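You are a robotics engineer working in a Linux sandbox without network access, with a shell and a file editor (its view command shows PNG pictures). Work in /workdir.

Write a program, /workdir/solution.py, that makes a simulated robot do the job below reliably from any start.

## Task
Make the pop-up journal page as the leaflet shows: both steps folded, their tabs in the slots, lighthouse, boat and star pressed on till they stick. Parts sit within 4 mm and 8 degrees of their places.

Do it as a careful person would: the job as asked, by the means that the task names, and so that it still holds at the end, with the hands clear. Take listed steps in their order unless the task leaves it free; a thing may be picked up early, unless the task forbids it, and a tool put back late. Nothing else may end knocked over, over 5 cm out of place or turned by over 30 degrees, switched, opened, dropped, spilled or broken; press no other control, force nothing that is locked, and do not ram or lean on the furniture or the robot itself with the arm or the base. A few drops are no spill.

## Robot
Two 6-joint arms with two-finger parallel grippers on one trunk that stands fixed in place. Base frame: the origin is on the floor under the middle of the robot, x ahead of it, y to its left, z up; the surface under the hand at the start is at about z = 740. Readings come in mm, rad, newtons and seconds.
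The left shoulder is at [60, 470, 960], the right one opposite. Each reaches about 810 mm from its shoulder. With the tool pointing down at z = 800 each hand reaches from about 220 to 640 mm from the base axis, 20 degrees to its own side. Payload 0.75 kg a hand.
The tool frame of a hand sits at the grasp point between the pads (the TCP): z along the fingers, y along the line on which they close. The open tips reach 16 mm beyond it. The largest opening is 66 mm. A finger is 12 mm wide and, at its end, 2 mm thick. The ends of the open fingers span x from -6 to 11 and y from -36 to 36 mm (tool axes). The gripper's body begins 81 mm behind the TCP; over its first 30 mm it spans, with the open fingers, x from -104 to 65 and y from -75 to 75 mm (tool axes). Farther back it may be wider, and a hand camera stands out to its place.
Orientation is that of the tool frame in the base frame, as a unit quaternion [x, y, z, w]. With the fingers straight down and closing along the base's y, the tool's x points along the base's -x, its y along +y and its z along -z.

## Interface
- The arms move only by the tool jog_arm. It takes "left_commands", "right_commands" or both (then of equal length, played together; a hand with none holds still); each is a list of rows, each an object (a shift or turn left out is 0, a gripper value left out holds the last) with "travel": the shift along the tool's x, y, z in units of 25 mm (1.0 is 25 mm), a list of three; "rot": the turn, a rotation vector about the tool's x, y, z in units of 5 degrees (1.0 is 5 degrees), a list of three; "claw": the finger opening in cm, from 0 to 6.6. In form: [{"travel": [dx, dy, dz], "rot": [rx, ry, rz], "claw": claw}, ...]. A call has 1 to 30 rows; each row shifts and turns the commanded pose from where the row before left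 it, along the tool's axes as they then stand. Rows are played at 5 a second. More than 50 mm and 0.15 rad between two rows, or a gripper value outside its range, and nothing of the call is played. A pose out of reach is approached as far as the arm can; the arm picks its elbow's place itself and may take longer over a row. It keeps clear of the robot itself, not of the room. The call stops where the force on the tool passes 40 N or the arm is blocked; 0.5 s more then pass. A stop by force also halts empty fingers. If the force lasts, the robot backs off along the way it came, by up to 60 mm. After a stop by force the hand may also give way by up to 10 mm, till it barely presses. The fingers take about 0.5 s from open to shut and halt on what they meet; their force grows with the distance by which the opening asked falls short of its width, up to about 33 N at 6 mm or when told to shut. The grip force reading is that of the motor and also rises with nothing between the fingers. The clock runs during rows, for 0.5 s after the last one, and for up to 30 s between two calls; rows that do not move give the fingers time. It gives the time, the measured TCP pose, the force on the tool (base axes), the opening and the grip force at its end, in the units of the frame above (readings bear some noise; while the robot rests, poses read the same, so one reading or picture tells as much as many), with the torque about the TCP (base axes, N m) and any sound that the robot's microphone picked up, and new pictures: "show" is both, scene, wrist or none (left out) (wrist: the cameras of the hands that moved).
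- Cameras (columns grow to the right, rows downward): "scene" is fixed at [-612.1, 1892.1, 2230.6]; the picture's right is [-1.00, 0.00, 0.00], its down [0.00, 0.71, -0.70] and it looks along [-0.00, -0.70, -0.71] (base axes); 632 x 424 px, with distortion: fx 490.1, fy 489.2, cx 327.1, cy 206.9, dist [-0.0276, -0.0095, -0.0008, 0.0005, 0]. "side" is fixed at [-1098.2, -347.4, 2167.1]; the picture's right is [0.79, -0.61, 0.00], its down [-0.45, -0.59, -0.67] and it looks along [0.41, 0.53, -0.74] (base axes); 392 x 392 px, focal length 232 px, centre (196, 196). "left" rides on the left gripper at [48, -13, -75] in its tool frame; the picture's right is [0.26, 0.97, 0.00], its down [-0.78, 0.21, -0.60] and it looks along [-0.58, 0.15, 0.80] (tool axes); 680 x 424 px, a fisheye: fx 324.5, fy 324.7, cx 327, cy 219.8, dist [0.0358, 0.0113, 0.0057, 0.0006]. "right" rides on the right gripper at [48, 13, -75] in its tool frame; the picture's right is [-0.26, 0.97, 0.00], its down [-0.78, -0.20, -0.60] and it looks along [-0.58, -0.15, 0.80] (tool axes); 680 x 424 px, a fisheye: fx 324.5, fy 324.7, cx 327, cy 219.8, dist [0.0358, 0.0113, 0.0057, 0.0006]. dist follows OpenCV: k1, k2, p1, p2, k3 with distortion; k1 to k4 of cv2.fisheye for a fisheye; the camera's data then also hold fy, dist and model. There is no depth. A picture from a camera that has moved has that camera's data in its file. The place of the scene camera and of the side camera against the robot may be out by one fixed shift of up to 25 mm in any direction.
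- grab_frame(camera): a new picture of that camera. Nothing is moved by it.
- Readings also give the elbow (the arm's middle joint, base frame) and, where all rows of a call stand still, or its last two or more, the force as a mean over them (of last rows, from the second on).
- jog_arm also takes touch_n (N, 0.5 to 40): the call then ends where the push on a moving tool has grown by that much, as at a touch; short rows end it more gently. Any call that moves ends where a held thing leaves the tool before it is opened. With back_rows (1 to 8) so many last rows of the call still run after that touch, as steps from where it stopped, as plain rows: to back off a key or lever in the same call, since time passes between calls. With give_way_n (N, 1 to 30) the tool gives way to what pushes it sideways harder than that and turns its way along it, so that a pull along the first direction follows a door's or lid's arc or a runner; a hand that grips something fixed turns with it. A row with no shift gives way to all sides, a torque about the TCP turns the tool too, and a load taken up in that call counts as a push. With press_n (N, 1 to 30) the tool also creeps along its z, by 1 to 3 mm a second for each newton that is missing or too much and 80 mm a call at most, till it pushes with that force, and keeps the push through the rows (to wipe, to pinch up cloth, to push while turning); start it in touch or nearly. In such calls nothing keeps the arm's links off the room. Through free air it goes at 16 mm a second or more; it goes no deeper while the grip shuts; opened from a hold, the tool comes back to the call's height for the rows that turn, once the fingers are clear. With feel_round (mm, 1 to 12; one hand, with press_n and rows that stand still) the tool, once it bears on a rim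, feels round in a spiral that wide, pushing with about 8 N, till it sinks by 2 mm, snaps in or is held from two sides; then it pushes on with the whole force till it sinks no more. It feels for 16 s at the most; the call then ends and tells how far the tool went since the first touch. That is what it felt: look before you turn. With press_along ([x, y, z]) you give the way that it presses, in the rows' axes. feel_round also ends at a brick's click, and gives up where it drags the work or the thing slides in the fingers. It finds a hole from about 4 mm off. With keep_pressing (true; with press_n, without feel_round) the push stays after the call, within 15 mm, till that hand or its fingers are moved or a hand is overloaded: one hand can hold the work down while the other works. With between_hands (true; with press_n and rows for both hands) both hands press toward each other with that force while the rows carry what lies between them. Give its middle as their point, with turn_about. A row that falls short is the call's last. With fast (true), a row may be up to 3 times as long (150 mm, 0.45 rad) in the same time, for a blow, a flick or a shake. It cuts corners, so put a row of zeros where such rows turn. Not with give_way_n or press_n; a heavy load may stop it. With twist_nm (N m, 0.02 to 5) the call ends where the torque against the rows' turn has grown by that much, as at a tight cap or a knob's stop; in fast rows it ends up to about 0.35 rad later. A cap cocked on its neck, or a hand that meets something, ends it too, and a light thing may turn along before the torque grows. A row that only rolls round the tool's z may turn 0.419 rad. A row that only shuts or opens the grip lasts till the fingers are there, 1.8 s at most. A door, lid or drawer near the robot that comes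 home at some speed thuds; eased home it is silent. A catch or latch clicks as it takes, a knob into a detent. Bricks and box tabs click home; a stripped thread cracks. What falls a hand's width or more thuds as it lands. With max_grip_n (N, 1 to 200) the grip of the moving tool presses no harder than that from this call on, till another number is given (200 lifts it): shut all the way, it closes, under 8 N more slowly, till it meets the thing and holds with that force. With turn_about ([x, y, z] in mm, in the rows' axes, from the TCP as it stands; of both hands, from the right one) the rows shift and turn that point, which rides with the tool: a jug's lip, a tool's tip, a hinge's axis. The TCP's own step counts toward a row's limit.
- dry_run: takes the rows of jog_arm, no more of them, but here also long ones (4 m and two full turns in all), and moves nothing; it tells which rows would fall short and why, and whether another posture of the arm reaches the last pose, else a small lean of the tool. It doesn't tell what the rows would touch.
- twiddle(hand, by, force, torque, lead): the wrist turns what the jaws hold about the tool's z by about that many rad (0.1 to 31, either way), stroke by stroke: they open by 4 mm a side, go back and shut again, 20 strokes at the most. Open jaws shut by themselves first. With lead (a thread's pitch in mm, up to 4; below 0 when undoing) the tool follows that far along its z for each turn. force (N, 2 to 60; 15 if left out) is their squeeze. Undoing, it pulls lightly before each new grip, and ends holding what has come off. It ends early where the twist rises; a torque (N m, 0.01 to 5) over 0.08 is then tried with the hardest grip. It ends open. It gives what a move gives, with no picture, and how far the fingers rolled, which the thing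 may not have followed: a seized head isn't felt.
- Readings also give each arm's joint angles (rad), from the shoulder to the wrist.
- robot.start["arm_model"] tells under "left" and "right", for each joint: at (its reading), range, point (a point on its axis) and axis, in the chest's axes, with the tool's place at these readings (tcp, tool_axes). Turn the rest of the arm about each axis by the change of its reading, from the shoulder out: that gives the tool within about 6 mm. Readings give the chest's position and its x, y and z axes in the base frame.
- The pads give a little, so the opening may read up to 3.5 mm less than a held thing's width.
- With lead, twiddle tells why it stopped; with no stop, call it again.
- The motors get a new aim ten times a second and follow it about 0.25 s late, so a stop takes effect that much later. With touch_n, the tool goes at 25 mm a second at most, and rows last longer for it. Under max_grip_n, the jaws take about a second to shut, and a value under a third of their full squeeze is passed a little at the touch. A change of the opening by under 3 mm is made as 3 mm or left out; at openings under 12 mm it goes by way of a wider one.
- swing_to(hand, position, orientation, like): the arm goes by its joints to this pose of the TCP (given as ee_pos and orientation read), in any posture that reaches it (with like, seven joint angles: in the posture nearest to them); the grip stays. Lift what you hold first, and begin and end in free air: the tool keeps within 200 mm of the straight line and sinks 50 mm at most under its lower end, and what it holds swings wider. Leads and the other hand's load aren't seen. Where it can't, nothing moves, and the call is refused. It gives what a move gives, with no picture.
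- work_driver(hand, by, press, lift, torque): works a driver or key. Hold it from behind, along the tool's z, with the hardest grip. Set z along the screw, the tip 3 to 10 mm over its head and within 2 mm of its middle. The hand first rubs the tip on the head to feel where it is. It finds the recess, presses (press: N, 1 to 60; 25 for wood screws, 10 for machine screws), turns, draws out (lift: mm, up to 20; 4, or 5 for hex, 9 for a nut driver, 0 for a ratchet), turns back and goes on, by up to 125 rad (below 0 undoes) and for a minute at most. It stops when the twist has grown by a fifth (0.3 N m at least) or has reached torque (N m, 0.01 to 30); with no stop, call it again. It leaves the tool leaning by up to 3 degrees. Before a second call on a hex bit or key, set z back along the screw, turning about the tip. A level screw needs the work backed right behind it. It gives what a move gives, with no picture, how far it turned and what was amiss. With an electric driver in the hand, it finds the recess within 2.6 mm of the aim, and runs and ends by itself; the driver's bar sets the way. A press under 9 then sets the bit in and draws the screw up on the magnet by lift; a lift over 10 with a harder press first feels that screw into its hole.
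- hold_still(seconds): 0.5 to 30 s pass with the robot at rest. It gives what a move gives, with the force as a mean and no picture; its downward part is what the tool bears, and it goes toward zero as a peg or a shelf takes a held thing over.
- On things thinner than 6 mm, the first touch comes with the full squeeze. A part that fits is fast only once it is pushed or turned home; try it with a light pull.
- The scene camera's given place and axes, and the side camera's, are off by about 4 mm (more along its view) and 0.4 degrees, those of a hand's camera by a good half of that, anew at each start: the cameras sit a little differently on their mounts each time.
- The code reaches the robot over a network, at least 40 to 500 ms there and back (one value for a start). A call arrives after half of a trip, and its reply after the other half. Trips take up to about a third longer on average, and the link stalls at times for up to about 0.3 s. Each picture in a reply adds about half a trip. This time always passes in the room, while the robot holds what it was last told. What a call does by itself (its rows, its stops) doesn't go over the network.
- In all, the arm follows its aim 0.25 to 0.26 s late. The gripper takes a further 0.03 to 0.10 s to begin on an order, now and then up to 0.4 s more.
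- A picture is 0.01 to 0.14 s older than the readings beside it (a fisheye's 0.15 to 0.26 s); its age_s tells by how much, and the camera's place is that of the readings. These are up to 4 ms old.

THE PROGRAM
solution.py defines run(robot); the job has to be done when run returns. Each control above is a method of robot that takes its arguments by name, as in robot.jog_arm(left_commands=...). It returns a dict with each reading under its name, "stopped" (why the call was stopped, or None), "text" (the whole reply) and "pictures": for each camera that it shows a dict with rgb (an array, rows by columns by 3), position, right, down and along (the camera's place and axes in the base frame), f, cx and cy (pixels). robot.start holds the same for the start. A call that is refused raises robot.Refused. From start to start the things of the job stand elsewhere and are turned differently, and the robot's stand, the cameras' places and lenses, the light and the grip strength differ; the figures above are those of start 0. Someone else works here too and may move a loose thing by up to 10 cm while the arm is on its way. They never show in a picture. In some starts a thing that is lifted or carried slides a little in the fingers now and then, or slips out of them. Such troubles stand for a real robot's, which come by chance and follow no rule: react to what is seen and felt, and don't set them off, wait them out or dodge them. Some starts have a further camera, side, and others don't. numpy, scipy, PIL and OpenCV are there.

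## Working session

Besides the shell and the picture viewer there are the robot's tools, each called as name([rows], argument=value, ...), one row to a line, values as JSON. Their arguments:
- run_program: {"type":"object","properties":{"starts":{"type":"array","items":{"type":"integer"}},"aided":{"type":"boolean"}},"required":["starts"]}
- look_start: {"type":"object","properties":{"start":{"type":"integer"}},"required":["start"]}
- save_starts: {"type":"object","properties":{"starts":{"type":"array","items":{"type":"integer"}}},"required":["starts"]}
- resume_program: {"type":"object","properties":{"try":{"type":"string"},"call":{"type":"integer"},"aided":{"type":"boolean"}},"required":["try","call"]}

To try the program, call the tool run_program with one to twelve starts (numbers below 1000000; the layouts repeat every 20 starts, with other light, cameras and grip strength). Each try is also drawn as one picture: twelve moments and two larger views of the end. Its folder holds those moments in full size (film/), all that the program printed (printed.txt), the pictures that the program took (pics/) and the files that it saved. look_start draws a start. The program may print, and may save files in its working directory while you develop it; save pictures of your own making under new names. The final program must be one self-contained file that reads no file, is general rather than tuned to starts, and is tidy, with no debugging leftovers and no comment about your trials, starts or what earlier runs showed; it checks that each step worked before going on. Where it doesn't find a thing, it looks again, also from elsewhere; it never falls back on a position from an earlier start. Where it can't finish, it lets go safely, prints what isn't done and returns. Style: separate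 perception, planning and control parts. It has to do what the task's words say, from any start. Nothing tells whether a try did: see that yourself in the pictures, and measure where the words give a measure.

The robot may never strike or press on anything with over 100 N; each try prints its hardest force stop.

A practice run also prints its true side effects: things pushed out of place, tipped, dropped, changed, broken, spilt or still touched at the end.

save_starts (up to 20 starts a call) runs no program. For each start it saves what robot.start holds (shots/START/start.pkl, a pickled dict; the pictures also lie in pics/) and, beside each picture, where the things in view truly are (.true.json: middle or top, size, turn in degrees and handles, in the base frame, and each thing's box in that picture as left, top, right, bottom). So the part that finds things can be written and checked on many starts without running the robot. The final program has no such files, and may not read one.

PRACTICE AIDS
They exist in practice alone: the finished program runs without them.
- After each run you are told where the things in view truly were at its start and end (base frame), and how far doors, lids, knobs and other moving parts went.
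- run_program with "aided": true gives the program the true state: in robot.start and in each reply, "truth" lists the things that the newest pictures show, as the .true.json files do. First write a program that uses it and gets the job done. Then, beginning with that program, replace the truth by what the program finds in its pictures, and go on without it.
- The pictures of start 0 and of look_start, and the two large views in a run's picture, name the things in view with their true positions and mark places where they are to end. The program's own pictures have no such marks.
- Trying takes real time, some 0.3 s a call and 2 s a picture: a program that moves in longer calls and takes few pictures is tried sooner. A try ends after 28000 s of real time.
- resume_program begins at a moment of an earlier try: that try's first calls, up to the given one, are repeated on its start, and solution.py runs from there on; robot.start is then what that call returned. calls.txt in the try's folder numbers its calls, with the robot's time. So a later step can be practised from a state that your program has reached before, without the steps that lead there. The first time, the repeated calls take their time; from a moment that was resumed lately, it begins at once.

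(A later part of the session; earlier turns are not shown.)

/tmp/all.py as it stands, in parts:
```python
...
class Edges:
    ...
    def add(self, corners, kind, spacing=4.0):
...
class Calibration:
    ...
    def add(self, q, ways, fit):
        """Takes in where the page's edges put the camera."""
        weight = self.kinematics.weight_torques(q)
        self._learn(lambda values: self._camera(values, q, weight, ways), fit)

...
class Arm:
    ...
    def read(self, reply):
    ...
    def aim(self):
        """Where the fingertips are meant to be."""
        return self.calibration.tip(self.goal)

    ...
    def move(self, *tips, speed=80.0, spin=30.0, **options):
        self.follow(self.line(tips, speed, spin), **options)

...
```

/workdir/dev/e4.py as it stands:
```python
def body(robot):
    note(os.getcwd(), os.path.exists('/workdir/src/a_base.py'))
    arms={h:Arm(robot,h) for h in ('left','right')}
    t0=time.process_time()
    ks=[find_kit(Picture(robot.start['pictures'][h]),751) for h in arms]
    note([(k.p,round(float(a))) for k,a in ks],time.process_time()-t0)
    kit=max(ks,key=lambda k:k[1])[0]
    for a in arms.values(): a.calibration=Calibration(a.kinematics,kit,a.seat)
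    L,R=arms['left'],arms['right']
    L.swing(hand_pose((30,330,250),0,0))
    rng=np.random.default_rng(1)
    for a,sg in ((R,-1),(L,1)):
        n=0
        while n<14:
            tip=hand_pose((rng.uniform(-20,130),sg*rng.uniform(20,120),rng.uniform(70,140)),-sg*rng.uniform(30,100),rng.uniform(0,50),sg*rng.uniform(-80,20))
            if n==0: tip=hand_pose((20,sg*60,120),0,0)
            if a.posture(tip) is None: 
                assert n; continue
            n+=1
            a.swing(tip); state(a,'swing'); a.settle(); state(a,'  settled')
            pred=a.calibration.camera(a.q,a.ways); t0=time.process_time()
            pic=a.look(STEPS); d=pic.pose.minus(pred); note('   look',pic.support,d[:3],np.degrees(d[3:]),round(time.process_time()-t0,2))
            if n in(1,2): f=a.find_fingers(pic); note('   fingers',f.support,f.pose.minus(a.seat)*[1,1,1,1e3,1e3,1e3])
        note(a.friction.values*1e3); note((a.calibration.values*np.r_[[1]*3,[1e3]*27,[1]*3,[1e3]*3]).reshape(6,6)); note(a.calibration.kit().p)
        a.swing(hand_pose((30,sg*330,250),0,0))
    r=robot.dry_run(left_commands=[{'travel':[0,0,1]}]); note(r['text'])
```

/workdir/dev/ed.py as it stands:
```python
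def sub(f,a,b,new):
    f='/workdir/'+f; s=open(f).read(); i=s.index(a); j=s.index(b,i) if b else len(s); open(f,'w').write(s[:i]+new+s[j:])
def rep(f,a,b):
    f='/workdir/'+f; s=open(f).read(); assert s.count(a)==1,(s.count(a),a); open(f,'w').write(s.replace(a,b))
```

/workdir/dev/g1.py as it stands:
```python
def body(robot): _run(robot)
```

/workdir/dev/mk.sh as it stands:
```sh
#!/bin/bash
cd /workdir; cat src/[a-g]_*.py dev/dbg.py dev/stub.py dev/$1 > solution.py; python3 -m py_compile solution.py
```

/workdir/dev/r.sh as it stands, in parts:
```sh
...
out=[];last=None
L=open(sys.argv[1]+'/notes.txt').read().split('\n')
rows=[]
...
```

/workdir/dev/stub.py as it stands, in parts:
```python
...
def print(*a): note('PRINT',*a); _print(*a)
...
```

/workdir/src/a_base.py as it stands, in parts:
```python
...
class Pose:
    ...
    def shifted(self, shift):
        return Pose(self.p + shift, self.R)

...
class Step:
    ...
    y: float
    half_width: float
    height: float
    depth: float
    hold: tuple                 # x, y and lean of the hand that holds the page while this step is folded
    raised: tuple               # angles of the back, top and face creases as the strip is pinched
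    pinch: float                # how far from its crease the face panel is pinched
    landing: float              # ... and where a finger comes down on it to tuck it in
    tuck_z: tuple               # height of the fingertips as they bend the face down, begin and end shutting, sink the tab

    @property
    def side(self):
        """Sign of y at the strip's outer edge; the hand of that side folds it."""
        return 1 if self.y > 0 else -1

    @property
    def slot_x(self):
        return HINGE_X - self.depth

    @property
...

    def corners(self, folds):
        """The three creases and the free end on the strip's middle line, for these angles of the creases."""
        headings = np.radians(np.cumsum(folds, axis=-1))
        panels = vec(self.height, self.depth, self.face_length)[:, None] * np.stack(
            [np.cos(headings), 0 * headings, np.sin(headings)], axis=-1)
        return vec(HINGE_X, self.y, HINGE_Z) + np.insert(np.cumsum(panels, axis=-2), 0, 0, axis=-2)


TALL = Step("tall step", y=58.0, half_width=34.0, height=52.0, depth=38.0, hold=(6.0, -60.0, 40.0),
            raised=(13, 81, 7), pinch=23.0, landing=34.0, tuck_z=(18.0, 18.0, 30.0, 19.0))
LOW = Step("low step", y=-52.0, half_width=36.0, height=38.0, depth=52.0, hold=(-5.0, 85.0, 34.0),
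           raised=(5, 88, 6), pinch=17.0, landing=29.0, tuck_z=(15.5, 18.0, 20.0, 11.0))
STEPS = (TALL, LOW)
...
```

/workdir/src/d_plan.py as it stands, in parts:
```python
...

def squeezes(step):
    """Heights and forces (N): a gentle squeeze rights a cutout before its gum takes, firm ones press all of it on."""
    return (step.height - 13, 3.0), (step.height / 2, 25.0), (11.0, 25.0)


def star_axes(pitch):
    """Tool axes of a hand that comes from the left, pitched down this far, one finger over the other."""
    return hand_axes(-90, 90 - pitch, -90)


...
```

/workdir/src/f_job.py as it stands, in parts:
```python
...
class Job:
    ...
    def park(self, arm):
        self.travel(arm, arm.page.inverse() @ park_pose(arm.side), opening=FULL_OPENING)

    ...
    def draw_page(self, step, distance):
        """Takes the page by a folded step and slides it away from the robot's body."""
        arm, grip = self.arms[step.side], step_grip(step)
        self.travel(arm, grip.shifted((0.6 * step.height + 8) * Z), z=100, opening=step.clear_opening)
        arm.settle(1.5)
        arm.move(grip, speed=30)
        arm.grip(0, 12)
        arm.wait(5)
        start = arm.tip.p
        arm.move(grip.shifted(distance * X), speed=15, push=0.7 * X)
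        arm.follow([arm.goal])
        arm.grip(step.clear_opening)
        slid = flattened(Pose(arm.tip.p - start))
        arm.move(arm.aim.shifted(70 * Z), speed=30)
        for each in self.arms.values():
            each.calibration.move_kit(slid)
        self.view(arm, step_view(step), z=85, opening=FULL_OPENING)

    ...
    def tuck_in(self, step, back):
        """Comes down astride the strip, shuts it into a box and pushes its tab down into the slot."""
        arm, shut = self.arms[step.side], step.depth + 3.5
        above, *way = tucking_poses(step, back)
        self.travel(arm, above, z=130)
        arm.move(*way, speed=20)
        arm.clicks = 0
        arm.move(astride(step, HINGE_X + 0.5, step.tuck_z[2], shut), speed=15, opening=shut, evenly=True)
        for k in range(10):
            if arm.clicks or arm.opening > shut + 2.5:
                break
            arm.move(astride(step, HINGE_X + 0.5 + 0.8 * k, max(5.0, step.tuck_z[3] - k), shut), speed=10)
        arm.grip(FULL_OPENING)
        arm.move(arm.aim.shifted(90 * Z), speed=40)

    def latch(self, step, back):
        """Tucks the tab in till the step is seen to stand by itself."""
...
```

```bash
cd /workdir; python3 - <<'E'
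exec(open('dev/ed.py').read())
rep('src/a_base.py',"tuck_z=(18.0, 18.0, 30.0, 19.0))","tuck_z=(18.0, 18.0, 30.0, 19.0), righting_z=11.0)")
rep('src/a_base.py',"tuck_z=(15.5, 18.0, 20.0, 11.0))","tuck_z=(15.5, 17.5, 22.5, 11.0), righting_z=17.0)")
rep('src/a_base.py',"sink the tab\n","sink the tab\n    righting_z: float           # ... and the lowest to which they come down clear of a cutout that leans on the step\n")
sub('src/a_base.py','    @property\n    def clear_opening','    def corners','')
sub('src/d_plan.py','def squeezes','def star_axes','''def squeezes(step):
    """Heights and forces (N): a gentle squeeze near its foot rights a cutout, firm ones press all of its gum on."""
    return (step.righting_z, 3.0), (11.0, 25.0), (step.height / 2 + 2, 25.0)


''')
s=open('src/f_job.py').read().replace('step.clear_opening','FULL_OPENING'); open('src/f_job.py','w').write(s)
rep('src/f_job.py',"""        for k in range(10):
            if arm.clicks or""","""        if arm.opening > shut + 1:
            arm.move(arm.aim.shifted(5 * Z), speed=10)
        for k in range(10):
            if arm.clicks or""")
rep('src/f_job.py','''shuts it into a box and pushes its tab down into the slot."""''','''shuts it into a box and pushes its tab down into the slot.

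        The fingers rise as they shut, to keep the tab off the page, and further if it holds them apart.
        """''')
E
grep -n clear_opening src/*; dev/mk.sh g1.py
```

```text
(no output)
```

run_program(starts=[33,67,17,29,18,75], aided=true)

```text
start 33: the program ran to its end; ended at 771 s after 400 calls; force stops 0; side effects: none; picture: runs/066_start33/film.png
truly, at the start (base frame, mm): gummed lighthouse cutout middle [402.0, 200.0, 796.0], turned -90.0 degrees; gummed boat cutout middle [400.0, -240.0, 783.0], turned -90.0 degrees; gummed paper star middle [500.0, 200.0, 779.0], turned -90.0 degrees; pop-up page middle [352.0, -20.0, 750.0], turned -90.0 degrees; pop-up page tall step back middle [448.0, 38.0, 750.0], turned to 0.1 degrees (shut 90.0, open 0.0); pop-up page tall step top middle [493.0, 38.0, 750.0], turned to 0.0 degrees (shut 90.0, open 0.0); pop-up page low step back middle [441.0, -72.0, 750.0], turned to 0.1 degrees (shut 90.0, open 0.0); pop-up project board middle [430.0, -20.0, 759.0], turned -90.0 degrees; pop-up page tall step face middle [538.0, 38.0, 750.0], turned to 0.0 degrees (shut 90.0, open 0.0); pop-up page low step top middle [486.0, -72.0, 750.0], turned to 0.0 degrees (shut 90.0, open 0.0); pop-up page low step face middle [531.0, -72.0, 750.0], turned to 0.0 degrees (shut 90.0, open 0.0); pop-up leaflet middle [712.0, -14.0, 873.0], turned -91.0 degrees
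truly, at the end (base frame, mm): gummed lighthouse cutout middle [386.0, 45.0, 798.0], turned -91.0 degrees; gummed boat cutout middle [371.0, -64.0, 785.0], turned -91.0 degrees; gummed paper star middle [326.0, 50.0, 752.0], turned -92.0 degrees; pop-up page tall step top middle [407.0, 45.0, 802.0], turned to 89.0 degrees (shut 90.0, open 0.0); pop-up page tall step face middle [388.0, 46.0, 777.0], turned to 91.7 degrees (shut 90.0, open 0.0); pop-up page tall step back middle [426.0, 45.0, 776.0], turned to 89.5 degrees (shut 90.0, open 0.0); pop-up page low step top middle [398.0, -65.0, 788.0], turned to 91.7 degrees (shut 90.0, open 0.0); pop-up page low step face middle [372.0, -64.0, 769.0], turned to 89.6 degrees (shut 90.0, open 0.0); pop-up page low step back middle [424.0, -65.0, 769.0], turned to 88.2 degrees (shut 90.0, open 0.0); cotton cloth middle [598.0, 519.0, 759.0], its own corners [[670.0, 631.0, 755.0], [573.0, 595.0, 741.0], [464.0, 587.0, 741.0], [644.0, 413.0, 741.0]], 31% lying open; pop-up page middle [354.0, -12.0, 750.0], turned -91.0 degrees; pop-up project board middle [432.0, -20.0, 759.0], turned -90.0 degrees
truly, parts that move: pop-up page tall step back turns from 90 (shut) to 0 (open) degrees: 0.1 at the start, 0 to 133.5 on the way, 89.5 at the end; pop-up page tall step top turns from 90 (shut) to 0 (open) degrees: 0 at the start, 0 to 113.8 on the way, 89 at the end; pop-up page low step back turns from 90 (shut) to 0 (open) degrees: 0.1 at the start, 0 to 89.1 on the way, 88.2 at the end; pop-up page tall step face turns from 90 (shut) to 0 (open) degrees: 0 at the start, 0 to 97.7 on the way, 91.7 at the end; pop-up page low step top turns from 90 (shut) to 0 (open) degrees: 0 at the start, 0 to 110.9 on the way, 91.7 at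 the end; pop-up page low step face turns from 90 (shut) to 0 (open) degrees: 0 at the start, 0 to 97.1 on the way, 89.6 at the end
The lighthouse sits 1.1 mm and 0.3 degrees off its place.
The boat sits 0.7 mm and 0.4 degrees off its place.
The star sits 1.0 mm and 0.9 degrees off its place.
The page is done.

start 67: the program ran to its end; ended at 855 s after 377 calls; force stops 0; side effects: none; picture: runs/066_start67/film.png
truly, at the start (base frame, mm): gummed lighthouse cutout middle [402.0, 250.0, 796.0], turned -90.0 degrees; gummed boat cutout middle [400.0, -190.0, 783.0], turned -90.0 degrees; gummed paper star middle [500.0, 250.0, 779.0], turned -90.0 degrees; pop-up page middle [352.0, 30.0, 750.0], turned -90.0 degrees; pop-up page low step back middle [441.0, -22.0, 750.0], turned to 0.1 degrees (shut 90.0, open 0.0); pop-up project board middle [430.0, 30.0, 759.0], turned -90.0 degrees; pop-up page low step top middle [486.0, -22.0, 750.0], turned to 0.0 degrees (shut 90.0, open 0.0); pop-up page tall step back middle [448.0, 88.0, 750.0], turned to 0.1 degrees (shut 90.0, open 0.0); pop-up page low step face middle [531.0, -22.0, 750.0], turned to 0.0 degrees (shut 90.0, open 0.0); pop-up page tall step top middle [493.0, 88.0, 750.0], turned to 0.0 degrees (shut 90.0, open 0.0); pop-up page tall step face middle [538.0, 88.0, 750.0], turned to 0.0 degrees (shut 90.0, open 0.0); pop-up leaflet middle [712.0, 10.0, 873.0], turned -89.0 degrees
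truly, at the end (base frame, mm): gummed lighthouse cutout middle [387.0, 91.0, 798.0], turned -90.0 degrees; gummed boat cutout middle [374.0, -20.0, 785.0], turned -90.0 degrees; gummed paper star middle [325.0, 95.0, 751.0], turned -90.0 degrees; pop-up page tall step top middle [408.0, 91.0, 802.0], turned to 91.0 degrees (shut 90.0, open 0.0); pop-up page tall step face middle [389.0, 91.0, 776.0], turned to 89.6 degrees (shut 90.0, open 0.0); pop-up page tall step back middle [426.0, 91.0, 776.0], turned to 88.9 degrees (shut 90.0, open 0.0); pop-up page low step top middle [402.0, -19.0, 788.0], turned to 91.8 degrees (shut 90.0, open 0.0); pop-up page low step face middle [376.0, -19.0, 770.0], turned to 89.5 degrees (shut 90.0, open 0.0); pop-up page low step back middle [427.0, -19.0, 769.0], turned to 87.2 degrees (shut 90.0, open 0.0); cotton cloth middle [598.0, 569.0, 759.0], its own corners [[670.0, 681.0, 755.0], [573.0, 645.0, 741.0], [464.0, 637.0, 741.0], [644.0, 463.0, 741.0]], 31% lying open; pop-up page middle [356.0, 33.0, 750.0], turned -90.0 degrees; pop-up project board middle [432.0, 30.0, 759.0], turned -90.0 degrees
truly, parts that move: pop-up page low step back turns from 90 (shut) to 0 (open) degrees: 0.1 at the start, 0 to 89.5 on the way, 87.2 at the end; pop-up page low step top turns from 90 (shut) to 0 (open) degrees: 0 at the start, 0 to 113.5 on the way, 91.8 at the end; pop-up page tall step back turns from 90 (shut) to 0 (open) degrees: 0.1 at the start, 0 to 134.4 on the way, 88.9 at the end; pop-up page low step face turns from 90 (shut) to 0 (open) degrees: 0 at the start, 0 to 99.5 on the way, 89.5 at the end; pop-up page tall step top turns from 90 (shut) to 0 (open) degrees: 0 at the start, 0 to 109.3 on the way, 91 at the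 end; pop-up page tall step face turns from 90 (shut) to 0 (open) degrees: 0 at the start, 0 to 95.7 on the way, 89.6 at the end
The lighthouse sits 1.2 mm and 0.8 degrees off its place.
The boat sits 1.7 mm and 1.5 degrees off its place.
The star sits 0.6 mm and 0.3 degrees off its place.
The page is done.

start 17: the program ran to its end; ended at 809 s after 420 calls; force stops 0; side effects: none; picture: runs/066_start17/film.png
truly, at the start (base frame, mm): gummed lighthouse cutout middle [302.0, 250.0, 796.0], turned -90.0 degrees; gummed boat cutout middle [300.0, -190.0, 783.0], turned -90.0 degrees; gummed paper star middle [400.0, 250.0, 779.0], turned -90.0 degrees; pop-up page low step back middle [341.0, -22.0, 750.0], turned to 0.1 degrees (shut 90.0, open 0.0); pop-up page low step top middle [386.0, -22.0, 750.0], turned to 0.0 degrees (shut 90.0, open 0.0); pop-up page low step face middle [431.0, -22.0, 750.0], turned to 0.0 degrees (shut 90.0, open 0.0); pop-up project board middle [330.0, 30.0, 759.0], turned -90.0 degrees; pop-up page middle [252.0, 30.0, 750.0], turned -90.0 degrees; pop-up page tall step back middle [348.0, 88.0, 750.0], turned to 0.1 degrees (shut 90.0, open 0.0); pop-up page tall step top middle [393.0, 88.0, 750.0], turned to 0.0 degrees (shut 90.0, open 0.0); pop-up page tall step face middle [438.0, 88.0, 750.0], turned to 0.0 degrees (shut 90.0, open 0.0); pop-up leaflet middle [608.0, 13.0, 873.0], turned -89.0 degrees
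truly, at the end (base frame, mm): gummed lighthouse cutout middle [335.0, 92.0, 798.0], turned -90.0 degrees; gummed boat cutout middle [323.0, -18.0, 785.0], turned -90.0 degrees; gummed paper star middle [276.0, 96.0, 751.0], turned -90.0 degrees; pop-up page tall step top middle [356.0, 93.0, 803.0], turned to 87.9 degrees (shut 90.0, open 0.0); pop-up page tall step face middle [338.0, 93.0, 777.0], turned to 92.8 degrees (shut 90.0, open 0.0); pop-up page low step top middle [350.0, -17.0, 788.0], turned to 91.6 degrees (shut 90.0, open 0.0); pop-up page tall step back middle [375.0, 93.0, 776.0], turned to 90.6 degrees (shut 90.0, open 0.0); pop-up page low step face middle [325.0, -17.0, 769.0], turned to 89.8 degrees (shut 90.0, open 0.0); pop-up page low step back middle [376.0, -17.0, 769.0], turned to 88.4 degrees (shut 90.0, open 0.0); cotton cloth middle [498.0, 569.0, 759.0], its own corners [[570.0, 681.0, 755.0], [473.0, 645.0, 741.0], [364.0, 637.0, 741.0], [544.0, 463.0, 741.0]], 31% lying open; pop-up page middle [306.0, 35.0, 750.0], turned -90.0 degrees; pop-up project board middle [332.0, 30.0, 759.0], turned -90.0 degrees
truly, parts that move: pop-up page low step back turns from 90 (shut) to 0 (open) degrees: 0.1 at the start, 0 to 88.5 on the way, 88.4 at the end; pop-up page low step top turns from 90 (shut) to 0 (open) degrees: 0 at the start, 0 to 112.3 on the way, 91.6 at the end; pop-up page low step face turns from 90 (shut) to 0 (open) degrees: 0 at the start, 0 to 98.7 on the way, 89.8 at the end; pop-up page tall step back turns from 90 (shut) to 0 (open) degrees: 0.1 at the start, 0 to 133.5 on the way, 90.6 at the end; pop-up page tall step top turns from 90 (shut) to 0 (open) degrees: 0 at the start, 0 to 111.3 on the way, 87.9 at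 the end; pop-up page tall step face turns from 90 (shut) to 0 (open) degrees: 0 at the start, 0 to 96.6 on the way, 92.8 at the end
The lighthouse sits 0.9 mm and 1.1 degrees off its place.
The boat sits 0.8 mm and 0.3 degrees off its place.
The star sits 0.3 mm and 0.5 degrees off its place.
The page is done.

start 29: the program ran to its end; ended at 939 s after 430 calls; force stops 0; side effects: none; picture: runs/066_start29/film.png
truly, at the start (base frame, mm): gummed lighthouse cutout middle [302.0, 150.0, 796.0], turned -90.0 degrees; gummed boat cutout middle [300.0, -290.0, 783.0], turned -90.0 degrees; gummed paper star middle [400.0, 150.0, 779.0], turned -90.0 degrees; pop-up page tall step top middle [393.0, -12.0, 750.0], turned to 0.0 degrees (shut 90.0, open 0.0); pop-up page tall step back middle [348.0, -12.0, 750.0], turned to 0.1 degrees (shut 90.0, open 0.0); pop-up page tall step face middle [438.0, -12.0, 750.0], turned to 0.0 degrees (shut 90.0, open 0.0); pop-up page low step back middle [341.0, -122.0, 750.0], turned to 0.1 degrees (shut 90.0, open 0.0); pop-up page low step top middle [386.0, -122.0, 750.0], turned to 0.0 degrees (shut 90.0, open 0.0); pop-up project board middle [330.0, -70.0, 759.0], turned -90.0 degrees; pop-up page middle [252.0, -70.0, 750.0], turned -90.0 degrees; pop-up page low step face middle [431.0, -122.0, 750.0], turned to 0.0 degrees (shut 90.0, open 0.0); pop-up leaflet middle [608.0, -64.0, 873.0], turned -90.0 degrees; cotton cloth middle [498.0, 469.0, 759.0], its own corners [[569.0, 581.0, 755.0], [473.0, 545.0, 741.0], [364.0, 537.0, 741.0], [544.0, 363.0, 741.0]], 31% lying open
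truly, at the end (base frame, mm): gummed lighthouse cutout middle [331.0, -8.0, 798.0], turned -91.0 degrees; gummed boat cutout middle [317.0, -119.0, 785.0], turned -91.0 degrees; gummed paper star middle [271.0, -3.0, 751.0], turned -91.0 degrees; pop-up page tall step top middle [352.0, -8.0, 802.0], turned to 88.8 degrees (shut 90.0, open 0.0); pop-up page tall step face middle [333.0, -8.0, 777.0], turned to 91.9 degrees (shut 90.0, open 0.0); pop-up page tall step back middle [371.0, -9.0, 776.0], turned to 90.3 degrees (shut 90.0, open 0.0); pop-up page low step top middle [345.0, -118.0, 788.0], turned to 92.4 degrees (shut 90.0, open 0.0); pop-up page low step face middle [318.0, -118.0, 769.0], turned to 88.9 degrees (shut 90.0, open 0.0); pop-up page low step back middle [370.0, -119.0, 769.0], turned to 87.5 degrees (shut 90.0, open 0.0); cotton cloth middle [498.0, 469.0, 759.0], its own corners [[569.0, 581.0, 755.0], [473.0, 545.0, 741.0], [364.0, 537.0, 741.0], [544.0, 363.0, 741.0]], 31% lying open; pop-up page middle [300.0, -66.0, 750.0], turned -91.0 degrees; pop-up project board middle [332.0, -70.0, 759.0], turned -90.0 degrees
truly, parts that move: pop-up page tall step top turns from 90 (shut) to 0 (open) degrees: 0 at the start, 0 to 108.9 on the way, 88.8 at the end; pop-up page tall step back turns from 90 (shut) to 0 (open) degrees: 0.1 at the start, 0 to 133.5 on the way, 90.3 at the end; pop-up page tall step face turns from 90 (shut) to 0 (open) degrees: 0 at the start, -0.7 to 97.8 on the way, 91.9 at the end; pop-up page low step back turns from 90 (shut) to 0 (open) degrees: 0.1 at the start, 0 to 89 on the way, 87.5 at the end; pop-up page low step top turns from 90 (shut) to 0 (open) degrees: 0 at the start, -0.1 to 111.8 on the way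, 92.4 at the end; pop-up page low step face turns from 90 (shut) to 0 (open) degrees: 0 at the start, 0 to 97.2 on the way, 88.9 at the end
The lighthouse sits 0.5 mm and 0.7 degrees off its place.
The boat sits 1.8 mm and 1.1 degrees off its place.
The star sits 0.1 mm and 0.2 degrees off its place.
The page is done.

start 18: the program ran to its end; ended at 781 s after 377 calls; force stops 0; side effects: none; picture: runs/066_start18/film.png
truly, at the start (base frame, mm): gummed lighthouse cutout middle [352.0, 200.0, 796.0], turned -90.0 degrees; gummed boat cutout middle [350.0, -240.0, 783.0], turned -90.0 degrees; gummed paper star middle [450.0, 200.0, 779.0], turned -90.0 degrees; pop-up page middle [302.0, -20.0, 750.0], turned -90.0 degrees; pop-up page low step back middle [391.0, -72.0, 750.0], turned to 0.1 degrees (shut 90.0, open 0.0); pop-up project board middle [380.0, -20.0, 759.0], turned -90.0 degrees; pop-up page tall step back middle [398.0, 38.0, 750.0], turned to 0.1 degrees (shut 90.0, open 0.0); pop-up page tall step top middle [443.0, 38.0, 750.0], turned to 0.0 degrees (shut 90.0, open 0.0); pop-up page low step top middle [436.0, -72.0, 750.0], turned to 0.0 degrees (shut 90.0, open 0.0); pop-up page tall step face middle [488.0, 38.0, 750.0], turned to 0.0 degrees (shut 90.0, open 0.0); cotton cloth middle [548.0, 519.0, 759.0], its own corners [[619.0, 631.0, 755.0], [523.0, 595.0, 741.0], [414.0, 587.0, 741.0], [594.0, 413.0, 741.0]], 31% lying open; pop-up page low step face middle [481.0, -72.0, 750.0], turned to 0.0 degrees (shut 90.0, open 0.0); pop-up leaflet middle [660.0, 3.0, 873.0], turned -88.0 degrees
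truly, at the end (base frame, mm): gummed lighthouse cutout middle [335.0, 40.0, 798.0], turned -91.0 degrees; gummed boat cutout middle [322.0, -70.0, 785.0], turned -91.0 degrees; gummed paper star middle [277.0, 47.0, 751.0], turned -92.0 degrees; pop-up page tall step top middle [356.0, 40.0, 802.0], turned to 87.0 degrees (shut 90.0, open 0.0); pop-up page tall step face middle [338.0, 41.0, 777.0], turned to 93.7 degrees (shut 90.0, open 0.0); pop-up page low step top middle [350.0, -70.0, 788.0], turned to 91.4 degrees (shut 90.0, open 0.0); pop-up page tall step back middle [376.0, 40.0, 776.0], turned to 92.1 degrees (shut 90.0, open 0.0); pop-up page low step face middle [324.0, -69.0, 769.0], turned to 89.9 degrees (shut 90.0, open 0.0); pop-up page low step back middle [375.0, -70.0, 769.0], turned to 88.4 degrees (shut 90.0, open 0.0); cotton cloth middle [548.0, 519.0, 759.0], its own corners [[619.0, 631.0, 755.0], [523.0, 595.0, 741.0], [414.0, 587.0, 741.0], [594.0, 413.0, 741.0]], 31% lying open; pop-up page middle [306.0, -17.0, 750.0], turned -91.0 degrees; pop-up project board middle [382.0, -20.0, 759.0], turned -90.0 degrees
truly, parts that move: pop-up page low step back turns from 90 (shut) to 0 (open) degrees: 0.1 at the start, 0 to 94.7 on the way, 88.4 at the end; pop-up page tall step back turns from 90 (shut) to 0 (open) degrees: 0.1 at the start, 0 to 134.2 on the way, 92.1 at the end; pop-up page tall step top turns from 90 (shut) to 0 (open) degrees: 0 at the start, 0 to 110.7 on the way, 87 at the end; pop-up page low step top turns from 90 (shut) to 0 (open) degrees: 0 at the start, 0 to 111.6 on the way, 91.4 at the end; pop-up page tall step face turns from 90 (shut) to 0 (open) degrees: 0 at the start, 0 to 96.3 on the way, 93.7 at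 the end; pop-up page low step face turns from 90 (shut) to 0 (open) degrees: 0 at the start, 0 to 96.7 on the way, 89.9 at the end
The lighthouse sits 1.9 mm and 2.6 degrees off its place.
The boat sits 1.1 mm and 0.2 degrees off its place.
The star sits 1.0 mm and 1.1 degrees off its place.
The page is done.

start 75: the program ran to its end; ended at 918 s after 401 calls; force stops 0; side effects: none; picture: runs/066_start75/film.png
truly, at the start (base frame, mm): gummed lighthouse cutout middle [352.0, 200.0, 796.0], turned -90.0 degrees; gummed boat cutout middle [350.0, -240.0, 783.0], turned -90.0 degrees; gummed paper star middle [450.0, 200.0, 779.0], turned -90.0 degrees; pop-up page middle [302.0, -20.0, 750.0], turned -90.0 degrees; pop-up page low step back middle [391.0, -72.0, 750.0], turned to 0.1 degrees (shut 90.0, open 0.0); pop-up project board middle [380.0, -20.0, 759.0], turned -90.0 degrees; pop-up page tall step back middle [398.0, 38.0, 750.0], turned to 0.1 degrees (shut 90.0, open 0.0); pop-up page low step top middle [436.0, -72.0, 750.0], turned to 0.0 degrees (shut 90.0, open 0.0); pop-up page tall step top middle [443.0, 38.0, 750.0], turned to 0.0 degrees (shut 90.0, open 0.0); pop-up page low step face middle [481.0, -72.0, 750.0], turned to 0.0 degrees (shut 90.0, open 0.0); pop-up page tall step face middle [488.0, 38.0, 750.0], turned to 0.0 degrees (shut 90.0, open 0.0)
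truly, at the end (base frame, mm): gummed lighthouse cutout middle [335.0, 42.0, 798.0], turned -90.0 degrees; gummed boat cutout middle [320.0, -66.0, 786.0], turned -90.0 degrees; gummed paper star middle [275.0, 49.0, 751.0], turned -91.0 degrees; pop-up page tall step top middle [356.0, 43.0, 802.0], turned to 92.0 degrees (shut 90.0, open 0.0); pop-up page tall step face middle [337.0, 43.0, 776.0], turned to 88.6 degrees (shut 90.0, open 0.0); pop-up page tall step back middle [374.0, 43.0, 776.0], turned to 87.9 degrees (shut 90.0, open 0.0); pop-up page low step top middle [348.0, -67.0, 788.0], turned to 91.4 degrees (shut 90.0, open 0.0); pop-up page low step face middle [322.0, -67.0, 770.0], turned to 89.9 degrees (shut 90.0, open 0.0); pop-up page low step back middle [373.0, -67.0, 769.0], turned to 88.2 degrees (shut 90.0, open 0.0); cotton cloth middle [548.0, 519.0, 759.0], its own corners [[620.0, 631.0, 755.0], [523.0, 595.0, 741.0], [414.0, 587.0, 741.0], [594.0, 413.0, 741.0]], 31% lying open; pop-up page middle [303.0, -14.0, 750.0], turned -90.0 degrees; pop-up project board middle [382.0, -20.0, 759.0], turned -90.0 degrees
truly, parts that move: pop-up page low step back turns from 90 (shut) to 0 (open) degrees: 0.1 at the start, 0 to 88.4 on the way, 88.2 at the end; pop-up page tall step back turns from 90 (shut) to 0 (open) degrees: 0.1 at the start, -0 to 133.3 on the way, 87.9 at the end; pop-up page low step top turns from 90 (shut) to 0 (open) degrees: 0 at the start, 0 to 111.7 on the way, 91.4 at the end; pop-up page tall step top turns from 90 (shut) to 0 (open) degrees: 0 at the start, 0 to 111.5 on the way, 92 at the end; pop-up page low step face turns from 90 (shut) to 0 (open) degrees: 0 at the start, 0 to 96 on the way, 89.9 at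 the end; pop-up page tall step face turns from 90 (shut) to 0 (open) degrees: 0 at the start, 0 to 91.9 on the way, 88.6 at the end
The lighthouse sits 2.0 mm and 1.4 degrees off its place.
The boat sits 0.9 mm and 0.4 degrees off its place.
The star sits 2.0 mm and 1.0 degrees off its place.
The page is done.
```

```bash
cd /workdir; dev/r.sh 066 | grep -v 'page is\|star'; cat > dev/u.sh <<'E'
#!/bin/bash
# tuck history: dev/u.sh 066 low|tall
for r in /workdir/runs/$1_start*; do [ -f $r/notes.txt ] && python3 - $r $2 <<'P'
import re,sys
L=open(sys.argv[1]+'/notes.txt').read()
L=L[L.index('checkpoint latch.'+sys.argv[2]):].split('checkpoint make_room')[0].split('\n')
s=sys.argv[1].split('start')[1];k=0
for l in L:
    m=re.match(r'#(\d+) tuck_in:(\d+) (.) \[([^]]*)\] m \[([^]]*)\] w ([\d.]+) g(\d+) pg\S+ \[([^]]*)\] tab \[([^]]*)\](.*)',l)
    if m:
        n,ln,h,p,mi,w,g,f,tab,rest=m.groups(); p=p.split()
        if h!='lr'[sys.argv[2]=='low']: continue
        if int(p[2])>45: k=0; continue
        k+=1
        if k==1: s+=' ##'
        elif float(w)<65: s+=f' z{p[2]} w{float(w):.0f} ({tab.strip()})'+('C' if 'click' in rest else '')
print(s)
P
done
E
chmod +x dev/u.sh; dev/u.sh 066 low; dev/u.sh 066 tall
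```

```text
land 20.9,58 t85 f92 |z6.3 20.3 t83 |z-2.1 19.8 t80 |up 20.8,58.1 t80 f92
  [x1 t92 f92>t92] [x1.6 t92 f92>t92] [x-1.2 t92 f92>t92] lighthouse 0.9mm/1.1
land 12,-52 t85 f87 |z5.6 12.4 t84 |z-0.3 11.7 t81 |up 11.7,-52 t81 f87
  [x1.3 t89 f89>t89] [x1.9 t90 f89>t90] [x0.1 t90 f90>t90] boat 0.8mm/0.3
land 19.1,57.1 t84 f94 |z6.2 18.3 t83 |z-1.1 19.3 t83 |up 18.8,57.1 t80 f94
  [x0.3 t93 f93>t93] [x1.6 t93 f93>t93] [x-0.5 t93 f93>t93] lighthouse 1.9mm/2.6
land 10,-51.9 t85 f85 |z5.5 10.4 t84 |z-0.1 9.9 t83 |up 10.5,-53 t79 f85
  [x0.4 t89 f88>t89] [x1.5 t90 f89>t90] [x-0 t90 f90>t90] boat 1.1mm/0.2
land 21.1,57.1 t84 f91 |z5.7 21.3 t83 |z-0 20.8 t80 |up 20.8,58.1 t80 f91
  [x2.3 t91 f91>t91] [x3.1 t91 f91>t91] [x2.3 t92 f91>t92] lighthouse 0.5mm/0.7
land 11,-52.9 t85 f86 |z6 11.4 t84 |z-0.7 11.3 t82 |up 10.9,-54 t78 f86
  [x0.7 t88 f88>t88] [x1.8 t89 f88>t88] [x-0.1 t89 f89>t89] boat 1.8mm/1.1
land 20.1,57.4 t84 f90 |z5.7 20.3 t83 |z-0.4 20.3 t83 |up 20.7,56.5 t81 f89
  [x3.1 t91 f91>t91] [x4 t91 f91>t91] [x2 t91 f91>t91] lighthouse 1.1mm/0.3
land 10.9,-51.7 t85 f87 |z5.5 11.4 t84 |z0.3 11.8 t83 |up 11.6,-51.7 t81 f87
  [x0.1 t88 f88>t88] [x1.3 t90 f89>t89] [x-0.4 t90 f90>t90] boat 0.7mm/0.4
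land 23.9,58 t85 f87 |z6.2 22.3 t83 |z-0.8 23.3 t83 |up 23,59 t79 f87
  [x1.1 t90 f90>t90] [x0.4 t90 f90>t90] [x-0.9 t90 f90>t90] lighthouse 1.2mm/0.8
land 12.6,-52 t86 f85 |z5.3 12 t85 |z0.2 14 t85 |up 14.4,-52.1 t84 f85
  [x1.2 t88 f88>t88] [x1.8 t88 f89>t88] [x1.3 t89 f89>t89] boat 1.7mm/1.5
land 23.8,56.1 t80 f82 |z5.6 24.8 t80 |z-2.1 24.4 t77 |up 23.8,56 t75 f82
  [x2.2 t86 f85>t86] [x1.5 t87 f87>t87] [x0.3 t89 f89>t89] lighthouse 2.0mm/1.4
land 11.1,-51.2 t85 f84 |z5.6 10.9 t83 |z1.1 11.2 t80 |up 11.2,-52.3 t80 f84
  [x1.4 t88 f88>t88] [x2.4 t89 f88>t89] [x-0.3 t90 f90>t90] boat 0.9mm/0.4
17 ## z22 w54 (18.3 1.6) z8 w54 (18.9 -1.2)C
18 ## z21 w54 (18.3 0.4) z10 w57 (16.9 -0.6) z7 w57 (17 -0.7)C
29 ## z22 w54 (18.5 1.4) z10 w54 (18.9 -1)C
33 ## z23 w54 (18.4 3.2) z10 w55 (17.6 -1.2)C
67 ## z23 w56 (15.2 4.4) z10 w55 (17.3 -1.3)C
75 ## z23 w55 (18.1 7.4) z9 w55 (17.9 -0.8)C
17 ## z29 w40 (31 2.8) z17 w40 (32.1 -1.4)C
18 ## z27 w40 (31.1 2.2) z21 w40 (32.6 -1.6)C
29 ## z30 w40 (32.6 3.9) z17 w40 (32.1 -1.4)C
33 ## z32 w41 (31.1 4) z18 w40 (31.4 -1.4)C
67 ## z29 w40 (31.7 3.5) z18 w40 (32.9 -0.9)C
75 ## z30 w42 (28.1 4) z19 w42 (31 0.6) z17 w42 (31.7 -0.2) z17 w42 (32.2 -0.2) z16 w42 (32.4 -0.3) z15 w42 (32.6 -0.9)C
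```

```bash
cd /workdir; cp -r src old/src6; cat src/[a-g]_*.py > /tmp/all.py; python3 - <<'E'
import ast,re,collections
s=open('/tmp/all.py').read(); t=ast.parse(s)
defs=set()
for n in ast.walk(t):
    if isinstance(n,(ast.FunctionDef,ast.ClassDef)): defs.add(n.name)
    if isinstance(n,ast.Name) and isinstance(n.ctx,ast.Store): defs.add(n.id)
    if isinstance(n,ast.Attribute) and isinstance(n.ctx,ast.Store): defs.add(n.attr)
    if isinstance(n,ast.alias): defs.add(n.asname or n.name)
used={n.id for n in ast.walk(t) if isinstance(n,ast.Name) and isinstance(n.ctx,ast.Load)}|{n.attr for n in ast.walk(t) if isinstance(n,ast.Attribute) and isinstance(n.ctx,ast.Load)}
print('unused',sorted(d for d in defs-used if not d.startswith('__')))
for f in ast.walk(t):
    if isinstance(f,ast.FunctionDef):
        u={n.id for n in ast.walk(f) if isinstance(n,ast.Name) and isinstance(n.ctx,ast.Load)}
        x=[a.arg for a in f.args.args if a.arg not in u and a.arg not in('self','cls')]+[n.id for n in ast.walk(f) if isinstance(n,ast.Name) and isinstance(n.ctx,ast.Store) and n.id not in u and n.id!='_']
        if x: print(f.name,x)
print(len(s.split('\n')),'lines; longest',sorted(map(len,s.split('\n')))[-8:])
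E
cat src/b_vision.py | grep -n '"""\|#' | cut -c1-150
```

```text
unused ['TAB_LENGTH', '_', 'run']
lay_star ['share']
1753 lines; longest [124, 124, 125, 125, 128, 128, 130, 134]
3:# ======================================================================================
4:# Perception
5:# ======================================================================================
11:    """A hand camera's picture, with its fisheye lens and each pixel's material."""
22:        self.pose = None        # the camera in the kit frame, once known
27:        """Sorts pixels by colour, judged against the green mat so that the light doesn't matter."""
48:        """Lightness, warmth and greenness, on scales that the light's strength doesn't change."""
81:    """Points along model edges.  Seen from the camera, an edge's bright side is on its left."""
101:    """The edges of the page, and the slots and strips of the steps that still lie flat."""
120:    """Finds each edge point in the picture within reach px of where pose puts it.
123:    """
152:    information: np.ndarray     # of a nudge of the pose, from the picture alone
153:    directions: np.ndarray      # of the edges at those of their points that were found where the pose puts them
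161:        """The support of the edges along x or of those along y, whichever is less."""
166:SLIDE = vec(1, 1, 0, 0, 0, 1 / 150)                 # how a pose spreads for each mm that the page may have slid
172:    """Moves the camera from guess (good to about spread) till the model's edges lie on the picture's."""
188:    """The fingers' outlines near their tips, in the tool frame."""
202:    """The page's rough pose in the frame that the picture is placed in, searched for all over the plane z = 0."""
226:    """Places a picture against the page: within spread of its pose so far, or wherever it fits clearly better."""
```

```bash
cd /workdir; grep -n '"""\|#' src/c_model.py | cut -c1-160; awk 'length>122{print FILENAME":"FNR": "length}' src/*.py
```

```text
3:# ======================================================================================
4:# The arm's model, learnt from the pictures
5:# ======================================================================================
7:JOINTS = [0, 1, 3, 4, 5, 6]     # of the seven readings; the third is no joint
11:    """The arm as its readings have it, in the base frame."""
22:        """The tool's pose, and a point on and the direction of each joint's axis."""
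39:        """The joint angles for a pose, or None where it is out of reach."""
51:        """Blends the rounded joint readings with the finer reading of the tool's pose."""
59:        """Roughly what the links' weight puts on each joint (N m)."""
69:    """Maps joint readings to the hand's true pose in the kit frame.
72:    """
78:    SCATTER = vec(0.2, 0.2, 0.2, 1.2e-3, 1.2e-3, 1.2e-3)    # of a sighting about the model
99:        """The kit's pose in the base frame."""
109:        """How far off camera(q) may be, as a nudge."""
117:        """The joint readings at which the fingertips truly have this pose, or None."""
141:        """Takes in where the fingers' outlines put the camera on the hand."""
145:        """Takes in where the page's edges put the camera."""
150:        """Allows for the page having slid by about this much."""
154:        """The page has been found at another pose, given in the kit frame so far."""
160:    """How far each joint's command must lead it (rad) for its weight, its friction and a push."""
161:    STIFFNESS = vec(43, 265, 227, 78, 37, 10.4)             # N m per rad
162:    SAG = 1e-3 * vec(0, -2.55, -4.8, 0, 0, 0)               # per N m of weight
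164:    LOAD_FRICTION = 1e-3 * vec(0, 1.1, 0, 0, 0, 0)          # per N m of weight
src/a_base.py:136: 123
src/a_base.py:207: 123
src/a_base.py:209: 128
src/b_vision2.py:26: 123
src/b_vision2.py:65: 125
src/b_vision2.py:109: 134
src/b_vision2.py:138: 123
src/d_plan.py:7: 124
src/d_plan.py:39: 130
src/d_plan.py:106: 125
src/d_plan.py:165: 123
src/d_plan.py:195: 124
src/f_job.py:464: 128
```

```bash
cd /workdir && ls && wc -l src/*.py && cat src/a_base.py
```

```text
__pycache__
dev
old
pics
runs
shots
solution.py
src
start0
  209 src/a_base.py
  233 src/b_vision.py
  156 src/b_vision2.py
  168 src/c_model.py
  227 src/d_plan.py
  246 src/e_control.py
  493 src/f_job.py
   20 src/g_run.py
 1752 total
"""Makes the pop-up journal page: folds both steps, then sticks on lighthouse, boat and star.

Lengths are in mm.  Work is planned in the kit frame: its origin is the middle of the page's
top face, x runs from the page toward the flat strips, y to the left and z up.
"""
import math
import re
from dataclasses import dataclass
from itertools import zip_longest

import cv2
import numpy as np
from scipy.ndimage import gaussian_filter1d, map_coordinates
from scipy.spatial.transform import Rotation

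# ======================================================================================
# Geometry
# ======================================================================================

X, Y, Z = np.eye(3)


class Trouble(Exception):
    """A step did not work out."""


def vec(*values):
    return np.array(values, float)


def unit(v):
    return v / np.linalg.norm(v, axis=-1, keepdims=True)


def turn(rotvec):
    """Rotation matrix of a rotation vector (rad)."""
    angle = math.sqrt(rotvec[0] ** 2 + rotvec[1] ** 2 + rotvec[2] ** 2)
    if angle < 1e-12:
        return np.eye(3)
    x, y, z = rotvec / angle
    k = np.array([[0, -z, y], [z, 0, -x], [-y, x, 0]])
    return np.eye(3) + math.sin(angle) * k + (1 - math.cos(angle)) * k @ k


def about(axis, degrees):
    return turn(axis * math.radians(degrees))


def rotvec_of(matrix):
    return Rotation.from_matrix(matrix).as_rotvec()


def squared_up(matrix):
    u, _, vt = np.linalg.svd(matrix)
    return u @ vt


class Pose:
    """A rigid placement: origin p and axes R."""

    def __init__(self, p=(0, 0, 0), R=np.eye(3)):
        self.p, self.R = np.array(p, float), R

    def __matmul__(self, other):
        return Pose(self.p + self.R @ other.p, self.R @ other.R)

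    def inverse(self):
        return Pose(-self.R.T @ self.p, self.R.T)

    def apply(self, points):
        return np.asarray(points, float) @ self.R.T + self.p

    def shifted(self, shift):
        return Pose(self.p + shift, self.R)

    def nudged(self, change):
        """Shifted by change[:3] and turned about its own origin by change[3:]."""
        return Pose(self.p + change[:3], turn(change[3:6]) @ self.R)

    def minus(self, other):
        """The nudge that takes other to this pose."""
        return np.concatenate([self.p - other.p, rotvec_of(self.R @ other.R.T)])


def yaw_of(pose):
    return math.degrees(math.atan2(pose.R[1, 0], pose.R[0, 0]))


def flattened(pose):
    """The part of a pose that lies in the plane z = 0."""
    return Pose(pose.p * (1, 1, 0), about(Z, yaw_of(pose)))


def solve(residuals, x, steps, rounds=5):
    """Gauss-Newton with numeric slopes.  Returns the solution and its information matrix."""
    x = np.array(x, float)
    for _ in range(rounds):
        r = residuals(x)
        slopes = np.array([(residuals(x + s * e) - r) / s for s, e in zip(steps, np.eye(len(x)))]).T
        information = slopes.T @ slopes
        change = np.linalg.solve(information, slopes.T @ r)
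        x -= change
        if change @ information @ change < 1e-2:
            break
    return x, information


def softened(r, scale):
    """Residuals whose squares grow only slowly beyond scale, so that strays count little."""
    return np.sign(r) * scale * np.sqrt(np.log1p((r / scale) ** 2))


# ======================================================================================
# The kit and the hand
# ======================================================================================

CARD = 1.6                      # thickness of the strips
MAT_Z = -2.5
HINGE_X, HINGE_Z = 70.0, -0.9   # the crease between the page and a strip
PAGE_HALF = (70.0, 115.0)
SLOT_HALF = (1.85, 14.0)
TAB_HALF, TAB_LENGTH, SHOULDER_GAP = 12.5, 3.0, 2.0


@dataclass(frozen=True)
class Step:
    name: str
    y: float
    half_width: float
    height: float
    depth: float
    hold: tuple                 # x, y and lean of the hand that holds the page while this step is folded
    raised: tuple               # angles of the back, top and face creases as the strip is pinched
    pinch: float                # how far from its crease the face panel is pinched
    landing: float              # ... and where a finger comes down on it to tuck it in
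    tuck_z: tuple               # height of the fingertips as they bend the face down, begin and end shutting, sink the tab
    righting_z: float           # ... and the lowest to which they come down clear of a cutout that leans on the step

    @property
    def side(self):
        """Sign of y at the strip's outer edge; the hand of that side folds it."""
        return 1 if self.y > 0 else -1

    @property
    def slot_x(self):
        return HINGE_X - self.depth

    @property
    def face_length(self):
        return self.height - SHOULDER_GAP

    @property
    def flat_end(self):
        return HINGE_X + self.height + self.depth + self.face_length

    def corners(self, folds):
        """The three creases and the free end on the strip's middle line, for these angles of the creases."""
        headings = np.radians(np.cumsum(folds, axis=-1))
        panels = vec(self.height, self.depth, self.face_length)[:, None] * np.stack(
            [np.cos(headings), 0 * headings, np.sin(headings)], axis=-1)
        return vec(HINGE_X, self.y, HINGE_Z) + np.insert(np.cumsum(panels, axis=-2), 0, 0, axis=-2)


TALL = Step("tall step", y=58.0, half_width=34.0, height=52.0, depth=38.0, hold=(6.0, -60.0, 40.0),
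            raised=(13, 81, 7), pinch=23.0, landing=34.0, tuck_z=(18.0, 18.0, 30.0, 19.0), righting_z=11.0)
LOW = Step("low step", y=-52.0, half_width=36.0, height=38.0, depth=52.0, hold=(-5.0, 85.0, 34.0),
           raised=(5, 88, 6), pinch=17.0, landing=29.0, tuck_z=(15.5, 17.5, 22.5, 11.0), righting_z=17.0)
STEPS = (TALL, LOW)


@dataclass(frozen=True)
class Part:
    """A gummed part.  A cutout's origin is the middle of its foot, the star's is its centre."""
    name: str
    home: tuple                 # where it waits on the board
    place: tuple                # where it belongs on the page
    step: Step = None
    profile: tuple = ()         # y and z of a cutout's corners on one side, from its foot up
    coloured_foot: tuple = ()   # ... and those of the lower corner of its coloured part
    grip_z: float = 0.0         # how high above its foot a cutout is taken

    @property
    def middle(self):
        return self.profile[-1][1] / 2 * Z if self.profile else np.zeros(3)

    def errors(self, pose):
        """By how many mm and degrees the part is off its place at this pose."""
        return (np.linalg.norm(pose.apply(self.middle) - self.middle - self.place),
                math.degrees(np.linalg.norm(rotvec_of(pose.R))))

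    def sits(self, pose, most_miss, most_turn):
        miss, angle = self.errors(pose)
        return miss < most_miss and angle < most_turn


LIGHTHOUSE = Part("lighthouse", (50.0, 220.0, -2.0), (TALL.slot_x - CARD, TALL.y, 0.0), TALL,
                  ((21, 0), (21, 76), (0, 94)), (11, 7), 74.0)
BOAT = Part("boat", (48.0, -220.0, -2.0), (LOW.slot_x - CARD, LOW.y, 0.0), LOW,
            ((16.7, 0), (34, 17.3), (34, 50.7), (16.7, 68)), (16.7, 0), 58.0)
STAR = Part("star", (148.0, 220.0, 28.3), (-30.0, 62.0, 0.6))
STAR_POINT = 29.0               # from the star's centre to its points
STAR_BENDS = 10.0               # ... and to the two lines along x at which it bends

TIP = Pose((3.7, 0.0, 15.4))    # middle of the shut fingertips, in the tool frame
TIP_HALF = 4.9
FULL_OPENING = 66.0
HAND_CORNERS = np.array([(x, y * sign, -z) for x, y, zs in ((-42, 75, (92, 120)), (25, 75, (92, 120)), (61, 25, (85, 110)),
                                                            (-115, 27, (110, 160))) for z in zs for sign in (1, -1)])
BODY_FRONT = ((843, 868, 903, 1050), (178, 164, 155, 120))      # heights in the base frame, and the x of the body's front there
```

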